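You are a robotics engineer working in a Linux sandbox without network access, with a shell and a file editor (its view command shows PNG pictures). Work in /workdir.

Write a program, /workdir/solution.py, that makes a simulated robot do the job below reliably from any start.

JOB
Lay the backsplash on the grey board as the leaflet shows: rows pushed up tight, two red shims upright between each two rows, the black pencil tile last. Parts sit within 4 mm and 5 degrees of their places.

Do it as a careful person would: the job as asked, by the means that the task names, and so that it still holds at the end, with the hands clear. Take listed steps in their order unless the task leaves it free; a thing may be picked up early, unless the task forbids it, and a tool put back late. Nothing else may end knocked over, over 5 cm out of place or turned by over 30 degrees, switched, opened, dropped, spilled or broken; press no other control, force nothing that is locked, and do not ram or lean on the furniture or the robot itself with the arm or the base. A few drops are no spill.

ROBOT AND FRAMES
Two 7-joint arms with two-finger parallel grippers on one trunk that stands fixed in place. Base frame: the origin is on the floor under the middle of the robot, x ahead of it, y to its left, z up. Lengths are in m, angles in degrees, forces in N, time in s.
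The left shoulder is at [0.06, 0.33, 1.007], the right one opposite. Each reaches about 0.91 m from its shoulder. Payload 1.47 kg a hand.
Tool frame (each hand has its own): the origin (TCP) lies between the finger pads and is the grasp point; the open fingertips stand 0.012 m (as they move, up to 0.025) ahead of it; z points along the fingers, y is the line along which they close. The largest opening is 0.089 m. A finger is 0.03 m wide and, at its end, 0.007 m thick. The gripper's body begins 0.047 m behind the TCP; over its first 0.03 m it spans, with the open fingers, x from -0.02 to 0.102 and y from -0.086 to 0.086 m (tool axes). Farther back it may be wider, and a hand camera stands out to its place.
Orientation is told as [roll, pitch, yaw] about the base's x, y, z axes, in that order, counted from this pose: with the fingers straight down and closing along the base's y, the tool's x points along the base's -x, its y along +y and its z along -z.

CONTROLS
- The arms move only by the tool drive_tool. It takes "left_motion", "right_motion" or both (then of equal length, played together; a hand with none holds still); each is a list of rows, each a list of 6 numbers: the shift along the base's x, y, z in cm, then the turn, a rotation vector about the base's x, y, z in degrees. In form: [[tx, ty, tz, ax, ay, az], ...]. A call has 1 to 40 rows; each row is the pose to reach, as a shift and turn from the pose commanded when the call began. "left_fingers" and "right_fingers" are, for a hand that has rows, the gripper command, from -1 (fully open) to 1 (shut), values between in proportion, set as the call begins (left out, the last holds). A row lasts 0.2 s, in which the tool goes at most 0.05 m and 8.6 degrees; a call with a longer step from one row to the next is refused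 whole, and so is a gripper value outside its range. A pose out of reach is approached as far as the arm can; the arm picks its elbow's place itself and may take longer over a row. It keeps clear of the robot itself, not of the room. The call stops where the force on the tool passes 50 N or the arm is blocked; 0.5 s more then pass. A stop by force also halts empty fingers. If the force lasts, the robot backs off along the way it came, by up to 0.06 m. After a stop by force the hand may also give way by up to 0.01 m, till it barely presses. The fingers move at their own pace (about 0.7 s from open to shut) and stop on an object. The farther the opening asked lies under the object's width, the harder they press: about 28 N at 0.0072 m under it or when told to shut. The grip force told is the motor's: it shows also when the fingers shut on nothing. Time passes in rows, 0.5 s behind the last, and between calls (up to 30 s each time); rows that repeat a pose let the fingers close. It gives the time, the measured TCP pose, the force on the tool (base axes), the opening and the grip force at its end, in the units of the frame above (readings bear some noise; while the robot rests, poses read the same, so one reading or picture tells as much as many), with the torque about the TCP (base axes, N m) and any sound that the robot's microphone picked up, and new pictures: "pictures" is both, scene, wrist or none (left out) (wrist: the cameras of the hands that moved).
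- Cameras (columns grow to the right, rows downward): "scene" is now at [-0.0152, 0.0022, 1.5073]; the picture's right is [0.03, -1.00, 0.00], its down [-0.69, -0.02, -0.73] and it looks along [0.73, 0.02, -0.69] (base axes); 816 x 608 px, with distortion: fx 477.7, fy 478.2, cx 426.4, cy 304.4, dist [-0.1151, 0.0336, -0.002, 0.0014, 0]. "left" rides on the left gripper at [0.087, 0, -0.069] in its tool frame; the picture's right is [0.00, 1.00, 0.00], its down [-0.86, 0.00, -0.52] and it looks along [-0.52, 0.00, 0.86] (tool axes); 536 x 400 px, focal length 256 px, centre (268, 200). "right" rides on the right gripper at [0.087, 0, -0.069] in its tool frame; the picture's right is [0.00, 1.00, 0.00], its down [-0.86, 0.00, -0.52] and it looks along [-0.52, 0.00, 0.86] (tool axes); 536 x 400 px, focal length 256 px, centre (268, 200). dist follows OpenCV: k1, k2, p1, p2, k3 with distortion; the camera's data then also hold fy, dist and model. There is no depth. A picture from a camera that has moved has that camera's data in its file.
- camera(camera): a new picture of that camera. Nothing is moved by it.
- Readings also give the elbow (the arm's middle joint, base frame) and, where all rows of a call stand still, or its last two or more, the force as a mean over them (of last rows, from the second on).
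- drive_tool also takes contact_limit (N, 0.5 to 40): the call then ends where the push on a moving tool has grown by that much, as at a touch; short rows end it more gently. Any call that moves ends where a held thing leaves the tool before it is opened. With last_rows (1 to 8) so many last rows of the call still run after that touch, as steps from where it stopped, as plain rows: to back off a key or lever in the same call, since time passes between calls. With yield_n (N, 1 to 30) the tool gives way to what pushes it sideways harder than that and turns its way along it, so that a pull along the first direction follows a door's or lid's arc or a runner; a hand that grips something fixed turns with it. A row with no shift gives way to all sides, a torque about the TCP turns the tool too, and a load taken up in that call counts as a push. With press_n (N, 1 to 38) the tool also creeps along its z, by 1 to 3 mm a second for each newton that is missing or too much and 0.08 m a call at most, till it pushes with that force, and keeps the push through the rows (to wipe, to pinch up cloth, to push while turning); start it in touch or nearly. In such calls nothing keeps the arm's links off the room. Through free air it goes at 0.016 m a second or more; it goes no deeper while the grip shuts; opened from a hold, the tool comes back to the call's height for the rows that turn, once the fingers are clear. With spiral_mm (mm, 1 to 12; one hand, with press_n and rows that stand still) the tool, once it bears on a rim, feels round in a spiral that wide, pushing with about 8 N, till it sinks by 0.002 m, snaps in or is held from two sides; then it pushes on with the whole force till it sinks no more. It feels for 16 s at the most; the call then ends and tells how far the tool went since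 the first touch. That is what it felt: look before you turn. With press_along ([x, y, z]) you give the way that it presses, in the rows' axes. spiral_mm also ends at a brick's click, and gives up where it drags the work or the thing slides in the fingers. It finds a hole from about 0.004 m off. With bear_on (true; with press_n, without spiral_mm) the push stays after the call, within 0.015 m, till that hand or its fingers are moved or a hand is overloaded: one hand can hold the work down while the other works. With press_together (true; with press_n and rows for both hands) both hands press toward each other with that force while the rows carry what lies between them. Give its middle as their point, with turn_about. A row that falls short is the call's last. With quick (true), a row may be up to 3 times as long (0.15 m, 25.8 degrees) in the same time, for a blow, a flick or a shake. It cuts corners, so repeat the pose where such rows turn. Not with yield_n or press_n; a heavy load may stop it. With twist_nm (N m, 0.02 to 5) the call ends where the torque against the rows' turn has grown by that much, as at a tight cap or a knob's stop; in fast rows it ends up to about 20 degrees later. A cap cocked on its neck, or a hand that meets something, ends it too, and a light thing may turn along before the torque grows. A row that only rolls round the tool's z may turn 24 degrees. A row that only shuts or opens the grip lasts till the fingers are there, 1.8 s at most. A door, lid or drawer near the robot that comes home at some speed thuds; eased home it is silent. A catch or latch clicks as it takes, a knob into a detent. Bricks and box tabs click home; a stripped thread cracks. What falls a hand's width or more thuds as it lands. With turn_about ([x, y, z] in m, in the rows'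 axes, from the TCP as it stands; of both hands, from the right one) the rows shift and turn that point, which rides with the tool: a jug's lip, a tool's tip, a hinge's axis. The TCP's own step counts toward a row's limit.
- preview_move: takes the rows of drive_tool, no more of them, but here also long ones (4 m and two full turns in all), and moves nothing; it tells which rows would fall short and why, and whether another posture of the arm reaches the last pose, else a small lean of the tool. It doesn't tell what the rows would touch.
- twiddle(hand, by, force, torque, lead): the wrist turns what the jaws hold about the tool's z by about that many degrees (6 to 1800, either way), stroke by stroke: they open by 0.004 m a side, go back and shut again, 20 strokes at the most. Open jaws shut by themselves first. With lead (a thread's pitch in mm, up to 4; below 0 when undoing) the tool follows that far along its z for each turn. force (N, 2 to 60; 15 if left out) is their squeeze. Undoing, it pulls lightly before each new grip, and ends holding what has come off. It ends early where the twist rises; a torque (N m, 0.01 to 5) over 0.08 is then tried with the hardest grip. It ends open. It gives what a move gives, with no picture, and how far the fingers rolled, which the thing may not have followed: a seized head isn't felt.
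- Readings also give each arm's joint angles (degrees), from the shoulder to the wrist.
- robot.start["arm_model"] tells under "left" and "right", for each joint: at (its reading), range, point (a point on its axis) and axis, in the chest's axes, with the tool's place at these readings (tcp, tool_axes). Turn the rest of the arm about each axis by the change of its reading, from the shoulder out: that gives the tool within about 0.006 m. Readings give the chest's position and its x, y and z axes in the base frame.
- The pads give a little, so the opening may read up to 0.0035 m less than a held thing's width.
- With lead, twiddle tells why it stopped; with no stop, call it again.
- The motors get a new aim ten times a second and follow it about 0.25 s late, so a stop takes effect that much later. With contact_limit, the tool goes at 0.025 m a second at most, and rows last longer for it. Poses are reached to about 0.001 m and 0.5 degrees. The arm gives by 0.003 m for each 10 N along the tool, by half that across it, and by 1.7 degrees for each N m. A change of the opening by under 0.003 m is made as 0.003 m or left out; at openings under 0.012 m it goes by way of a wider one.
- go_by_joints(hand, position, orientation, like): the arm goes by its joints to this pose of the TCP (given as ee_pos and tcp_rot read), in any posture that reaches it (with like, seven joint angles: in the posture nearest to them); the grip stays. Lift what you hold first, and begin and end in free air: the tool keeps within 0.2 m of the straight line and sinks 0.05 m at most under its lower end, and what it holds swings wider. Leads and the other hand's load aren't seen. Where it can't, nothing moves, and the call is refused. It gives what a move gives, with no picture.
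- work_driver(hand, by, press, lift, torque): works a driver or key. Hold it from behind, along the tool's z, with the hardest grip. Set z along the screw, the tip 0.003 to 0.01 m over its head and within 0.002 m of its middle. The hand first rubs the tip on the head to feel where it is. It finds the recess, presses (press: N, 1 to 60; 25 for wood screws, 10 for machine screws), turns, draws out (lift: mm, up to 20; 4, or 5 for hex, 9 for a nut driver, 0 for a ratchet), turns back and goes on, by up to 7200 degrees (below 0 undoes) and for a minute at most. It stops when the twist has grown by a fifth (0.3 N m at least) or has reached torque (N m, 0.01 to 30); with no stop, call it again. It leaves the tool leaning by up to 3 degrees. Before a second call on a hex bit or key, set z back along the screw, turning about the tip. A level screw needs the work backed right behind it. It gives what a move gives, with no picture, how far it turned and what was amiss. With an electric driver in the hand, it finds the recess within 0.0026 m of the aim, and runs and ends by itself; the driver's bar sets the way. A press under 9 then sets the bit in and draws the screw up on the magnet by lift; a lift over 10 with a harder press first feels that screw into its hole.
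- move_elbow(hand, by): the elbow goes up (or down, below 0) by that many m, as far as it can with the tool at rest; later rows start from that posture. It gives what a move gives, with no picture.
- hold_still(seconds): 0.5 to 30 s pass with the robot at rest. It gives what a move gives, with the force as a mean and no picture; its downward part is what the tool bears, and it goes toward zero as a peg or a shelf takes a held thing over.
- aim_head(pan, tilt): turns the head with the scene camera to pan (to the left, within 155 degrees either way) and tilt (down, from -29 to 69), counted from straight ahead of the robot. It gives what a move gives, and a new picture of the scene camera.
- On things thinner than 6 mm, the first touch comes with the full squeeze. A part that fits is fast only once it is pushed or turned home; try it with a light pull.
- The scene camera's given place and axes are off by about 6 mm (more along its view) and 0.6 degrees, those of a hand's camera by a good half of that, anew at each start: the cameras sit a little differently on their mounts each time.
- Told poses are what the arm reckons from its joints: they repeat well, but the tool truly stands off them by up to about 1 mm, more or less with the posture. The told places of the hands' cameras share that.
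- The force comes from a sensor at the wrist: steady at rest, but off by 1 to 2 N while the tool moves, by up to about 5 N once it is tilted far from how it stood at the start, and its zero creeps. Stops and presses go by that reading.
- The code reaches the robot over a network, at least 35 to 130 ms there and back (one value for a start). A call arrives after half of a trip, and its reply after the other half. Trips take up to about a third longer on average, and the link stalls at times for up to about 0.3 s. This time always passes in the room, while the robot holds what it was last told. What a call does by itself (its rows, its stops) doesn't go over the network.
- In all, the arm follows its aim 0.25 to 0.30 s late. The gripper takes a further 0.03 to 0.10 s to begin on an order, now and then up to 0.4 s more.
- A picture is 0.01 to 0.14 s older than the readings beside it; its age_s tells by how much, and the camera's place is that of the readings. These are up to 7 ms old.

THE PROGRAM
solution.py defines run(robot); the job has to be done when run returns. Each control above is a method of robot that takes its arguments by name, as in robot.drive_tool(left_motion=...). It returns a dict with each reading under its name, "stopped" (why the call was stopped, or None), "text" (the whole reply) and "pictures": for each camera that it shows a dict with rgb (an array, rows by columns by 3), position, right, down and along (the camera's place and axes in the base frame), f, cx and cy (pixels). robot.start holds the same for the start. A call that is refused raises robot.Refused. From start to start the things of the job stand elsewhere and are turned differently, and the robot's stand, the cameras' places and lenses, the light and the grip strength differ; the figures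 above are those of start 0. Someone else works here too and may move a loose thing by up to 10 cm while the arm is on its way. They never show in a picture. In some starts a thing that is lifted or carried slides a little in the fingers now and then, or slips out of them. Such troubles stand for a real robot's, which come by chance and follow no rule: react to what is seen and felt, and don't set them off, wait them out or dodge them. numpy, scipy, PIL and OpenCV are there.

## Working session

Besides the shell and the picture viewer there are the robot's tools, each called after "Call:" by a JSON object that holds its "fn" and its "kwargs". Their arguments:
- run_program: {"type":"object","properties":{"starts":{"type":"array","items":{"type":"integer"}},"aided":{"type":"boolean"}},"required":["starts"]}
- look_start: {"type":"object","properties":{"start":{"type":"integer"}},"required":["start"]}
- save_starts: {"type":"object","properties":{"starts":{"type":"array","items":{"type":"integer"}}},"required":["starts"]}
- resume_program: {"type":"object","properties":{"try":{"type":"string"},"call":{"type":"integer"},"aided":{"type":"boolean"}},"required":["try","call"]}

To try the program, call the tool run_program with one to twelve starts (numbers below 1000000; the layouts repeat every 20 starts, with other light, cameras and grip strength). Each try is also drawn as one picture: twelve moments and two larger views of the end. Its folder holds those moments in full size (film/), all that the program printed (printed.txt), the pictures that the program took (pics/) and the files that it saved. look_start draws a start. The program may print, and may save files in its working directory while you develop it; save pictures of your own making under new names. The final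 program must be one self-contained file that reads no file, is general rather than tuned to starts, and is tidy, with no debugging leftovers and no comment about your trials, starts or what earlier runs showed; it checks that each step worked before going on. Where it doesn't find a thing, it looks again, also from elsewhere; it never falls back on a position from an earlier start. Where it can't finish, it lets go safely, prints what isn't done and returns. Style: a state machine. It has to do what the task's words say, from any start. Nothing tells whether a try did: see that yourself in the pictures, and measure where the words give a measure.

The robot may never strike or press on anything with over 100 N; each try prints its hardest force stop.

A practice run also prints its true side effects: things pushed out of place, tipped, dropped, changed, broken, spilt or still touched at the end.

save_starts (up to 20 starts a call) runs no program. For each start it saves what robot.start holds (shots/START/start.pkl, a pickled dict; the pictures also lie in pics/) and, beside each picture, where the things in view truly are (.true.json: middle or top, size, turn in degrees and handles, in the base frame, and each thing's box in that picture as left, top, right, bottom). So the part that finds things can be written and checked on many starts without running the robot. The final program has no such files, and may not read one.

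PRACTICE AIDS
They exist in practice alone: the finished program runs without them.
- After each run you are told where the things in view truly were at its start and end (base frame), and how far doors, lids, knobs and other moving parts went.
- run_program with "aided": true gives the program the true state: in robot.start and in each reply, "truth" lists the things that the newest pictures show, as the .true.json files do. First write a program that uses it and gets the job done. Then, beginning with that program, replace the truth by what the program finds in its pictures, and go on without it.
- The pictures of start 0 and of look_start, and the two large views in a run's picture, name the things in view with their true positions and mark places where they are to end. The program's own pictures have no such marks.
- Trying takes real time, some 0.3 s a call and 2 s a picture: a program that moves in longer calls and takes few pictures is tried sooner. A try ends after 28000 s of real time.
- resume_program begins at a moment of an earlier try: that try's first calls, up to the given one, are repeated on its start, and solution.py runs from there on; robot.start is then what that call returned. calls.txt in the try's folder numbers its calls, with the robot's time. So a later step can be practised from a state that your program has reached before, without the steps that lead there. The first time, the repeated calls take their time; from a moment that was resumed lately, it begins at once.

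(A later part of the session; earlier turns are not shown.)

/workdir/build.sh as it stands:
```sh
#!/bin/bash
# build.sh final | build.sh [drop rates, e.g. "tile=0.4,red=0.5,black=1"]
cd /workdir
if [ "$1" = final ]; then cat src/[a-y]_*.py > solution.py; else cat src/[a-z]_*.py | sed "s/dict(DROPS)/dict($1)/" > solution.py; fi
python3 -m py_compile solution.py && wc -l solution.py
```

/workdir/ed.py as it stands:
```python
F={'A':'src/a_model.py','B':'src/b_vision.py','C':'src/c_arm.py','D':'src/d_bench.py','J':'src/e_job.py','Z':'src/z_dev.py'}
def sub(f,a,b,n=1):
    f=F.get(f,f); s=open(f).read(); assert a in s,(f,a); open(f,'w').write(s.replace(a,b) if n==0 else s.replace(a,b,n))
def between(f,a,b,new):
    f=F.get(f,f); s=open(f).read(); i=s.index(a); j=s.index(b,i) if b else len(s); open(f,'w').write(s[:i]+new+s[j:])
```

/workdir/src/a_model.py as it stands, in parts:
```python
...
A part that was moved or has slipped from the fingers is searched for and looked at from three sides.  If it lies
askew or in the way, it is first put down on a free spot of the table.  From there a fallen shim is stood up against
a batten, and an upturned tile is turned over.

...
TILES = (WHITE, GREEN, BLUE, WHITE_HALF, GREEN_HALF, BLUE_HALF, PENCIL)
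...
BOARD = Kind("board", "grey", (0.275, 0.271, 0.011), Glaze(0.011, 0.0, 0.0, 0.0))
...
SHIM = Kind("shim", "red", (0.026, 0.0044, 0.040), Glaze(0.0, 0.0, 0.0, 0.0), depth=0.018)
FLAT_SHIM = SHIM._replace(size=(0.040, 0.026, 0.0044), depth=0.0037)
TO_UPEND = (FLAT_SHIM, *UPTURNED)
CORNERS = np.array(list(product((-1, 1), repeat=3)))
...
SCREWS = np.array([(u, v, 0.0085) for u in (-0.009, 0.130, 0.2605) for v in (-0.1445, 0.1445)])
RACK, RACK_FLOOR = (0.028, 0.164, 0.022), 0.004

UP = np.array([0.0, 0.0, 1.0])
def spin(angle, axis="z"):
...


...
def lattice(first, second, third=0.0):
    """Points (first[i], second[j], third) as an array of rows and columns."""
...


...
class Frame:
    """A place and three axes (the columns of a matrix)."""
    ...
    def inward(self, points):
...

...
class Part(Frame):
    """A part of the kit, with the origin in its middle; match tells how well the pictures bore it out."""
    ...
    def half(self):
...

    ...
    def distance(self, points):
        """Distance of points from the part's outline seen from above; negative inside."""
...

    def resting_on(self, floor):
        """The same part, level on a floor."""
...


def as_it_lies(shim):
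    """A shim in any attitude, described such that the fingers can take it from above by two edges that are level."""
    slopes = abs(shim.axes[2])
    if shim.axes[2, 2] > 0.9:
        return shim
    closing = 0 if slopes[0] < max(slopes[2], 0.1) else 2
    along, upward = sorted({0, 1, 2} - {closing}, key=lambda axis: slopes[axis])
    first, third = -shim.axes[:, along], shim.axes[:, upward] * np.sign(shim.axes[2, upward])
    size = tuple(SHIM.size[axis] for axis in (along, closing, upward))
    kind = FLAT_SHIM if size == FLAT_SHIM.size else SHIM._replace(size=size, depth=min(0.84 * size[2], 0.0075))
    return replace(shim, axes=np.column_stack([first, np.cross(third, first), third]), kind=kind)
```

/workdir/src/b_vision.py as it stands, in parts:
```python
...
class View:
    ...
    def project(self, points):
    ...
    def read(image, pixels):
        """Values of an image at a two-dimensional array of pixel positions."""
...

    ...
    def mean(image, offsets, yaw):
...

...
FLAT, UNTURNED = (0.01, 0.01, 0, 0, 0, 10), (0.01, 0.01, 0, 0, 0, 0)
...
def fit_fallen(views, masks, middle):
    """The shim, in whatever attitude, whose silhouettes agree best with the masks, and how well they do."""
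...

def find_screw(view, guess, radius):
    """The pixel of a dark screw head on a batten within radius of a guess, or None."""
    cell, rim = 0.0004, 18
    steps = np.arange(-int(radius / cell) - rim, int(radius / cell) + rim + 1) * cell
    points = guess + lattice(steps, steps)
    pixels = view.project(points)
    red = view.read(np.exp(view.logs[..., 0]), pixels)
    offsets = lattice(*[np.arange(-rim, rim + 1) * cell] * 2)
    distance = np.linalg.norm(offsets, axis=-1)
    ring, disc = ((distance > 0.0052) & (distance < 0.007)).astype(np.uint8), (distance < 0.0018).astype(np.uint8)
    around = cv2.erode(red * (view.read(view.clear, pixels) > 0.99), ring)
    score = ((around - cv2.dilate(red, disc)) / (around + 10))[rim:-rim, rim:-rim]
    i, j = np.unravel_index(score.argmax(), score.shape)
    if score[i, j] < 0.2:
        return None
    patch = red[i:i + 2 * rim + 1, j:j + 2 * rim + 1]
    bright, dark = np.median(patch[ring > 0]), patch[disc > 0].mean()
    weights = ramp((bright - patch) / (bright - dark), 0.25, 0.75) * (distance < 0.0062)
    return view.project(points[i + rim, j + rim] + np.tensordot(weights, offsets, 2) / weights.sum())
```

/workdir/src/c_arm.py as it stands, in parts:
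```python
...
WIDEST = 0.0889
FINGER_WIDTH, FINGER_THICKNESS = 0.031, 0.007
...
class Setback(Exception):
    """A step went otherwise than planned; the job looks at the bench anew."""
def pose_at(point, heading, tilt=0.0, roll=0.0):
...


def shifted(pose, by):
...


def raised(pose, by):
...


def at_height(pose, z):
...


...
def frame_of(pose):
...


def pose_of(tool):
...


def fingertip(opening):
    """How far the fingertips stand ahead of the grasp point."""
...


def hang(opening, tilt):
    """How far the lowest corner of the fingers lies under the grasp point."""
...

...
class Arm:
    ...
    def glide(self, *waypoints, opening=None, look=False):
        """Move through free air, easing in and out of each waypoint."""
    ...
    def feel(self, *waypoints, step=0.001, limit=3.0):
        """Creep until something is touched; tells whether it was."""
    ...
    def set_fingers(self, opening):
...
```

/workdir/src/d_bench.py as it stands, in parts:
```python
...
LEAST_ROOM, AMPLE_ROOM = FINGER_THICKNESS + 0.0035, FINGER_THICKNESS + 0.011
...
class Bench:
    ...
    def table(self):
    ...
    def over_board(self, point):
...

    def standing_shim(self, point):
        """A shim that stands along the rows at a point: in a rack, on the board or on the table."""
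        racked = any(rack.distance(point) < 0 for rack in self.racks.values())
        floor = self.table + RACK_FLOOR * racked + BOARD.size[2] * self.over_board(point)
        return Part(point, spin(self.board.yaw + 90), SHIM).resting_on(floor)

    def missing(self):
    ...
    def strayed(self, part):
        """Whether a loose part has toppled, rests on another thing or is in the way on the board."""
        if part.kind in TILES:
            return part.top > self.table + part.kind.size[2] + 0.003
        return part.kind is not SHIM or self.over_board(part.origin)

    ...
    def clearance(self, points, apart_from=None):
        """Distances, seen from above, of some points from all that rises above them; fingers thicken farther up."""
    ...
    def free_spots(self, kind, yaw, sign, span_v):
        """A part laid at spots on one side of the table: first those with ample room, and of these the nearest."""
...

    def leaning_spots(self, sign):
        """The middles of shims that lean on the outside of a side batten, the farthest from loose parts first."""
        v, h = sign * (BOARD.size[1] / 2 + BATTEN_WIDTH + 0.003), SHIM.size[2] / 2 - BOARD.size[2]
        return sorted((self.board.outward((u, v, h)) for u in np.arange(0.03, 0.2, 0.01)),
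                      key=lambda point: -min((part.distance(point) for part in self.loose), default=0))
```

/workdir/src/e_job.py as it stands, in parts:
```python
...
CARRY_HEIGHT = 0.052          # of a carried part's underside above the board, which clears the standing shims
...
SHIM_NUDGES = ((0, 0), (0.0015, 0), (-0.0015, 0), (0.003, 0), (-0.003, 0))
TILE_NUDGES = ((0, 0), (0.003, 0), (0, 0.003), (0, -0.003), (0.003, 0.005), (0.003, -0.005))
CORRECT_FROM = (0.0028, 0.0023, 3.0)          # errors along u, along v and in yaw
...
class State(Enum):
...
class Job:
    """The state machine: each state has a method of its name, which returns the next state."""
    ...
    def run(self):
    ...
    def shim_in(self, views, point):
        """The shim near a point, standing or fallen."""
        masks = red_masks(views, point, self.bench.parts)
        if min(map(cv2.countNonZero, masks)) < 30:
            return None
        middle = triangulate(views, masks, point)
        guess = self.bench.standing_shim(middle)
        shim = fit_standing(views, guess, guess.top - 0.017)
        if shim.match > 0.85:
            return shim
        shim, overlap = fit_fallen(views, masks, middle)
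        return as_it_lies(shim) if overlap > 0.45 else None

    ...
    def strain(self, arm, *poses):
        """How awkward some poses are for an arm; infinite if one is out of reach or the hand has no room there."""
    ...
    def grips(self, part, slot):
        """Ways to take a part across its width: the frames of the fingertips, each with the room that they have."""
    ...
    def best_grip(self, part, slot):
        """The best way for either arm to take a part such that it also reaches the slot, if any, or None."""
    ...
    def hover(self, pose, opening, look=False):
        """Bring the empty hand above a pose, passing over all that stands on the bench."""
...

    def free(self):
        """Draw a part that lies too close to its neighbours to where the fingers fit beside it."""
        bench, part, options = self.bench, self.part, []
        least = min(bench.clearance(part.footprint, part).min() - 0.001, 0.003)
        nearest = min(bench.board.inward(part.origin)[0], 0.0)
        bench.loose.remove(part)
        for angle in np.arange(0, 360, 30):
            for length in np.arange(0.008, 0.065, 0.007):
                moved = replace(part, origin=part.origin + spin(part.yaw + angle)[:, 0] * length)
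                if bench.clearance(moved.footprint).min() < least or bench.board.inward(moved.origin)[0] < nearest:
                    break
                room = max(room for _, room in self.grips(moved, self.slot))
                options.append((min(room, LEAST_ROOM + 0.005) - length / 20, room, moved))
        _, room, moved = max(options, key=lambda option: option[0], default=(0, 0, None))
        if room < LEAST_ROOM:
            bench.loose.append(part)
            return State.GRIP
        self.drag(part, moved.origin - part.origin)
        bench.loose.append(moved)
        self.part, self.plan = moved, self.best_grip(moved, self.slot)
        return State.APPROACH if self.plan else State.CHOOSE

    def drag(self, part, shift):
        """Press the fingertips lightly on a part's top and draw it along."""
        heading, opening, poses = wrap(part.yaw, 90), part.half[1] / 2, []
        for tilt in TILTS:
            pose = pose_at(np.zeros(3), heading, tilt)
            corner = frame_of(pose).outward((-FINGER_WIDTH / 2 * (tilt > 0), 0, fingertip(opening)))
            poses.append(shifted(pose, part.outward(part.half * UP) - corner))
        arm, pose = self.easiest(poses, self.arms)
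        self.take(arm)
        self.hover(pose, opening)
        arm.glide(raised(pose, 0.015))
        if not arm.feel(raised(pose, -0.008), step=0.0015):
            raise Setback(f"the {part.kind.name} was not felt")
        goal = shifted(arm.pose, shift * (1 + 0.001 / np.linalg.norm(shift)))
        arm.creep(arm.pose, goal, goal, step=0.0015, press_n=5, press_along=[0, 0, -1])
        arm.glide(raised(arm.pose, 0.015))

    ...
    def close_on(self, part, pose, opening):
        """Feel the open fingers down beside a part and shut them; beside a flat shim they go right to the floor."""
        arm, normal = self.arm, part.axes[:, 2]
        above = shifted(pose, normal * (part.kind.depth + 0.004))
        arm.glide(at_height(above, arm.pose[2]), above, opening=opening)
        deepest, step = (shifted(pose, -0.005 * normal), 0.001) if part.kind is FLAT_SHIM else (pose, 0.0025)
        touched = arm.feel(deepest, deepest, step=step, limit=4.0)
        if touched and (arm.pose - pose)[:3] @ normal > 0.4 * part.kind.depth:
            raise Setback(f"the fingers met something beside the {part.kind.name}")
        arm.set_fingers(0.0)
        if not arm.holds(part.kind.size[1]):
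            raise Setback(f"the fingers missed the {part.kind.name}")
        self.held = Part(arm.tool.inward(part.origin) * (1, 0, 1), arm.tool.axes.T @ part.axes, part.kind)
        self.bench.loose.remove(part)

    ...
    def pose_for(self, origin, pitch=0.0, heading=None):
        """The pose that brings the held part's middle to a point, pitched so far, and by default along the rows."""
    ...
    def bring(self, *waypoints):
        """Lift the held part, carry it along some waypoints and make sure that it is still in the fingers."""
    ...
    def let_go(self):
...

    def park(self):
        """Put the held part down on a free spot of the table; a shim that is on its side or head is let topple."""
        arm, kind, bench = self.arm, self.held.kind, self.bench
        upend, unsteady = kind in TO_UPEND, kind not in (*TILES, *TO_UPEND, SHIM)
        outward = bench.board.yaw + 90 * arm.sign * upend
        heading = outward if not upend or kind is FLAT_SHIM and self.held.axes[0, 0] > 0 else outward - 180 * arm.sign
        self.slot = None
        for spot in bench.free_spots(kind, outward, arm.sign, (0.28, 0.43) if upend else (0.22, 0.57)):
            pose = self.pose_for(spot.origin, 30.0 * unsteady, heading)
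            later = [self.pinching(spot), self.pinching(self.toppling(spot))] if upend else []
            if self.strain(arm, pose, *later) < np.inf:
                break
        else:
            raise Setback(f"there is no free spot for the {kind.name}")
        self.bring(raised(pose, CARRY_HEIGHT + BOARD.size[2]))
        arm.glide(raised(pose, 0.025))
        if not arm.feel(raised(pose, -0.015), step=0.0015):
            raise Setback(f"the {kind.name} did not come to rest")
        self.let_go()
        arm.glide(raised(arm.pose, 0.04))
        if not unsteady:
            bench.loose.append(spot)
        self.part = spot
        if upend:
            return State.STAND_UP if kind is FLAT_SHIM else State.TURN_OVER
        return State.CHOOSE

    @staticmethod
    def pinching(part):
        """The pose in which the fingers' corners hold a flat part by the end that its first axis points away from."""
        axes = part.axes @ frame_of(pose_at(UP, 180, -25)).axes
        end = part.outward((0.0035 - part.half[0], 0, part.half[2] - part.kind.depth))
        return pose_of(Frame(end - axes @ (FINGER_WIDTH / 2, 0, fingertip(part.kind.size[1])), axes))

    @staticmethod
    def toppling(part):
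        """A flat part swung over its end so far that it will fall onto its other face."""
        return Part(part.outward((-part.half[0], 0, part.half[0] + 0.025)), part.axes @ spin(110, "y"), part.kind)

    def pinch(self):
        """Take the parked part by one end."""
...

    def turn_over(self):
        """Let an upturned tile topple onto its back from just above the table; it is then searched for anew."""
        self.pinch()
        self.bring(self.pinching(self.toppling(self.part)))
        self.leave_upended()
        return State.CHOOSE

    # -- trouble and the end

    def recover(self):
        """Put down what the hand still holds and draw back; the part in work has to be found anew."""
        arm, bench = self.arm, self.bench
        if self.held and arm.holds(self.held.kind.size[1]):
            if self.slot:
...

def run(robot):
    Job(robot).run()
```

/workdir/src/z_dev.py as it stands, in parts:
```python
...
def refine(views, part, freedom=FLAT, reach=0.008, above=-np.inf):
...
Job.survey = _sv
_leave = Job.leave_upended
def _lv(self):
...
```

```bash
cd /workdir && python3 - <<'E'
from ed import *
sub('A','RACK, RACK_FLOOR = (0.028, 0.164, 0.022), 0.004','RACK, RACK_FLOOR, GROOVE = (0.030, 0.164, 0.014), 0.004, 0.005')
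sub('A','''From there a fallen shim is stood up against
a batten, and an upturned tile is turned over.''','''From there a fallen shim goes back into a
rack, and an upturned tile is turned over.''')
sub('A','''TO_UPEND = ''','''EDGEWISE_SHIM = SHIM._replace(size=(0.0044, 0.040, 0.026), depth=0.0075)
TO_UPEND = ''')
sub('A','max(slopes[2], 0.1) else 2','max(slopes[2], 0.2) else 2')
sub('B','''def find_screw(''','''def find_groove(view, guess, cell=0.0002):
    """The middle of a rack's dark groove near a frame whose first axis runs across it."""
    points = guess.outward(lattice(np.arange(-0.01, 0.01, cell), np.linspace(-0.012, 0.012, 13)))
    width = round(GROOVE / cell)
    light = np.convolve(view.read(view.logs[..., 0], view.project(points)).mean(1), np.ones(width), "valid")
    return points[light.argmin() + width // 2].mean(0)


def find_screw(''')
between('D','''
    def leaning_spots''',None,'')
sub('D','''    def standing_shim(self, point):
        """A shim that stands along the rows at a point: in a rack, on the board or on the table."""
        racked = any(rack.distance(point) < 0 for rack in self.racks.values())
        floor = self.table + RACK_FLOOR * racked + BOARD.size[2] * self.over_board(point)
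        return Part(point, spin(self.board.yaw + 90), SHIM).resting_on(floor)
''','''    def over_rack(self, point):
        return any(rack.distance(point) < 0 for rack in self.racks.values())

    def standing_shim(self, point):
        """A shim that stands along the rows at a point: in a rack, on the board or on the table."""
        floor = self.table + RACK_FLOOR * self.over_rack(point) + BOARD.size[2] * self.over_board(point)
        return Part(point, spin(self.board.yaw + 90), SHIM).resting_on(floor)

    def vacancy(self, near):
        """A point on top of the rack on the side of another point where there is room for a shim, or None."""
        sign = np.sign(self.board.inward(near)[1])
        if sign not in self.racks:
            return None
        points = (self.racks[sign].outward((0, sign * way * (RACK[1] / 2 - 0.02), RACK[2] / 2)) for way in (-1, 0, 1))
        shims = [part for part in self.loose if part.kind.colour == "red" and self.over_rack(part.origin)]
        return next((point for point in points if all(shim.distance(point) > 0.035 for shim in shims)), None)
''')
sub('D','''        """Whether a loose part has toppled, rests on another thing or is in the way on the board."""
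        if part.kind in TILES:
''','''        """Whether a loose part has toppled or rests on another thing; a flat shim waits for room in the rack."""
        if part.kind in TILES or part.kind is FLAT_SHIM and self.vacancy(part.origin) is None:
''')
sub('J','''        shim, overlap = fit_fallen(views, masks, middle)
''','''        if self.bench.over_rack(middle):
            guess = Part(middle, self.bench.board.axes, EDGEWISE_SHIM).resting_on(self.bench.table + RACK_FLOOR)
            shim = refine(views, guess, UNTURNED, above=self.bench.table + RACK[2] + 0.003)
            if shim.match > 0.85:
                return shim
        shim, overlap = fit_fallen(views, masks, middle)
''')
between('J','''    def free(self):''','''    def drag(self''','''    def free(self):
        """Draw a part that lies too close to its neighbours to where the fingers fit beside it."""
        bench, part, options = self.bench, self.part, []
        least = min(bench.clearance(part.footprint, part).min() - 0.001, 0.003)
        nearest = min(bench.board.inward(part.origin)[0], 0.0)
        bench.loose.remove(part)
        for angle in np.arange(0, 360, 15):
            for length in np.arange(0.008, 0.065, 0.007):
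                moved = replace(part, origin=part.origin + spin(part.yaw + angle)[:, 0] * length)
                if bench.clearance(moved.footprint).min() < least or bench.board.inward(moved.origin)[0] < nearest:
                    break
                room = max(room for _, room in self.grips(moved, self.slot))
                options.append((min(room, LEAST_ROOM + 0.005) - length / 20, room, moved))
        _, room, moved = max(options, key=lambda option: option[0], default=(0, 0, None))
        if room < LEAST_ROOM or abs(part.axes[2, 2]) < 0.95:
            bench.loose.append(part)
            return self.make_room()
        shift = moved.origin - part.origin
        self.drag(replace(part, origin=part.origin + shift / np.linalg.norm(shift) * 0.4 * part.half[1]), shift)
        bench.loose.append(moved)
        self.part, self.plan = moved, self.best_grip(moved, self.slot)
        return State.APPROACH if self.plan else State.CHOOSE

    def make_room(self):
        """Clear away the nearest loose part beside one that is hemmed in; failing that, try the grip as it is."""
        footprint = self.part.footprint
        for other in sorted(self.bench.loose, key=lambda other: other.distance(footprint).min()):
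            if other is not self.part and other.distance(footprint).min() < AMPLE_ROOM + 0.007:
                plan = self.best_grip(other, None)
                if plan and plan.room >= LEAST_ROOM:
                    self.slot, self.part, self.plan = None, other, plan
                    return State.APPROACH
        return State.GRIP

''')
sub('J','''        above = shifted(pose, normal * (part.kind.depth + 0.004))
        arm.glide(at_height(above, arm.pose[2]), above, opening=opening)
''','''        rise = max(thing.top for thing in self.bench.things if thing.distance(pose[:3]) < 0.055) - part.top
        above = shifted(pose, normal * (part.kind.depth + max(rise, 0) + 0.004))
        arm.glide(at_height(above, max(arm.pose[2], above[2])), above, opening=opening)
''')
between('J','''    def park(self):''','''    # -- trouble and the end''','''    def park(self):
        """Put the held part down on a free spot of the table; a shim that is on its side or head is let topple."""
        arm, kind, bench = self.arm, self.held.kind, self.bench
        upend, unsteady = kind in TO_UPEND, kind not in (*TILES, *TO_UPEND, SHIM)
        outward = bench.board.yaw + 90 * arm.sign * upend
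        heading = outward if not upend or kind is FLAT_SHIM and self.held.axes[0, 0] > 0 else outward - 180 * arm.sign
        self.slot = None
        for spot in bench.free_spots(kind, outward, arm.sign, (0.28, 0.46) if upend else (0.22, 0.57)):
            pose = self.pose_for(spot.origin, 30.0 * unsteady, heading)
            if self.strain(arm, pose, self.pinching(spot) if upend else pose) < np.inf:
                break
        else:
            raise Setback(f"there is no free spot for the {kind.name}")
        self.put_down(pose, CARRY_HEIGHT + BOARD.size[2])
        self.let_go()
        arm.glide(raised(arm.pose, 0.04))
        if not unsteady:
            bench.loose.append(spot)
        self.part = spot
        if kind is FLAT_SHIM:
            return State.CHOOSE if bench.vacancy(spot.origin) is None else State.STAND_UP
        return State.TURN_OVER if upend else State.CHOOSE

    def put_down(self, pose, height):
        """Carry the held part to some height above a pose and lower it until it touches."""
        self.bring(raised(pose, height))
        self.arm.glide(raised(pose, 0.025))
        if not self.arm.feel(raised(pose, -0.015), step=0.0015):
            raise Setback(f"the {self.held.kind.name} did not come to rest")

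    @staticmethod
    def pinching(part):
        """The pose in which the fingers' corners hold a flat part by one end, the hand leaning to that side."""
        axes = part.axes @ frame_of(pose_at(UP, 180, -25)).axes
        end = part.outward((0.0035 - part.half[0], 0, part.half[2] - part.kind.depth))
        return pose_of(Frame(end - axes @ (FINGER_WIDTH / 2, 0, fingertip(part.kind.size[1])), axes))

    def pinch(self):
        """Take the parked part by one end; a quarter turn of the hand then has it upright."""
        pose, opening = self.pinching(self.part), self.part.kind.size[1] + 0.012
        self.hover(pose, opening)
        self.close_on(self.part, pose, opening)

    def leave_upright(self):
        arm, self.held = self.arm, None
        arm.set_fingers(arm.opening + 0.02)
        clear = raised(arm.pose, 0.08)
        arm.glide(clear, pose_at(clear[:3], clear[3]))

    def stand_up(self):
        """Swing a flat shim upright and set it into a rack, trying spot after spot across the narrow groove."""
        arm, board = self.arm, self.bench.board
        place = Frame(self.bench.vacancy(self.part.origin), board.axes)
        view = self.hover(pose_at(place.outward((-0.044, 0, 0.03)), board.yaw, 28), WIDEST, look=True)
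        shim = self.bench.standing_shim(find_groove(view, place))
        self.pinch()
        seated = self.pose_for(shim.origin, 90, board.yaw)
        self.bring(raised(seated, 0.06))
        for nudge in GROOVE_NUDGES:
            above = raised(shifted(seated, board.axes[:, 0] * nudge), RACK[2] - RACK_FLOOR + 0.004)
            arm.glide(at_height(arm.pose, max(arm.pose[2], above[2])), above)
            arm.feel(above, at_height(above, seated[2] + 0.001), limit=2.5)
            if arm.pose[2] < seated[2] + 0.005:
                self.leave_upright()
                self.bench.loose.append(shim)
                return State.CHOOSE
        raise Setback("the shim does not go into the rack")

    def turn_over(self):
        """Stand an upturned tile on its end and push it over onto its back; it is then searched for anew."""
        arm, kind, heading = self.arm, self.part.kind, self.bench.board.yaw - 45 * self.arm.sign
        self.pinch()
        for spot in self.bench.free_spots(kind, heading, arm.sign, (0.25, 0.43)):
            foot = spot.outward(spot.half * (1, 0, -1))
            pose = self.pose_for(foot + spot.half[0] * UP, 90, heading)
            beyond = pose_at(foot + spot.axes @ (0.032, 0, kind.size[0] - 0.008 + hang(0, 0)), heading)
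            if self.strain(arm, pose, beyond) < np.inf:
                break
        else:
            raise Setback(f"there is no room to turn the {kind.name}")
        self.put_down(pose, CARRY_HEIGHT)
        self.leave_upright()
        self.hover(beyond, 0.0)
        arm.glide(beyond)
        arm.feel(shifted(beyond, -0.04 * spot.axes[:, 0]), step=0.003, limit=4.0)
        return State.CHOOSE

''')
sub('J','''TILE_NUDGES = ''','''GROOVE_NUDGES = sorted(np.arange(-0.003, 0.0031, 0.0004), key=abs)
TILE_NUDGES = ''')
between('Z','_leave = Job.leave_upended','def run(robot)','')
E
./build.sh "red=1,flip=0.25,halves=1"; grep -n "upend\|toppling" src/e_job.py | head -20; awk 'length>120' src/[a-e]*.py
```

```text
1793 solution.py
670:        upend, unsteady = kind in TO_UPEND, kind not in (*TILES, *TO_UPEND, SHIM)
671:        outward = bench.board.yaw + 90 * arm.sign * upend
672:        heading = outward if not upend or kind is FLAT_SHIM and self.held.axes[0, 0] > 0 else outward - 180 * arm.sign
674:        for spot in bench.free_spots(kind, outward, arm.sign, (0.28, 0.46) if upend else (0.22, 0.57)):
676:            if self.strain(arm, pose, self.pinching(spot) if upend else pose) < np.inf:
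688:        return State.TURN_OVER if upend else State.CHOOSE
```

```bash
cd /workdir && ls && wc -l src/*.py solution.py && cat build.sh
```

```text
__pycache__
ba.py
build.sh
bx.sh
cs.py
ed.py
ev.sh
exp1.py
exp_base.py
head.py
kin.py
leaf.py
lg.sh
lib.py
lv.sh
m1.py
m2.py
m3.py
mont.py
mount_left.npy
mount_right.npy
old
pics
rp.py
runs
sb.sh
seg.sh
shots
solution.py
src
start0
t1.py
t2.py
t_bare.py
t_chk.py
t_chk2.py
t_col.py
t_det.py
t_err.py
t_fit.py
t_hand.py
t_ik.py
t_j.py
t_leaf.py
t_log.py
t_re.py
t_shim.py
t_slide.py
t_unit.py
t_up.py
tri.py
v
   145 src/a_model.py
   294 src/b_vision.py
   202 src/c_arm.py
   232 src/d_bench.py
   789 src/e_job.py
   131 src/z_dev.py
  1793 solution.py
  3586 total
#!/bin/bash
# build.sh final | build.sh [drop rates, e.g. "tile=0.4,red=0.5,black=1"]
cd /workdir
if [ "$1" = final ]; then cat src/[a-y]_*.py > solution.py; else cat src/[a-z]_*.py | sed "s/dict(DROPS)/dict($1)/" > solution.py; fi
python3 -m py_compile solution.py && wc -l solution.py
```

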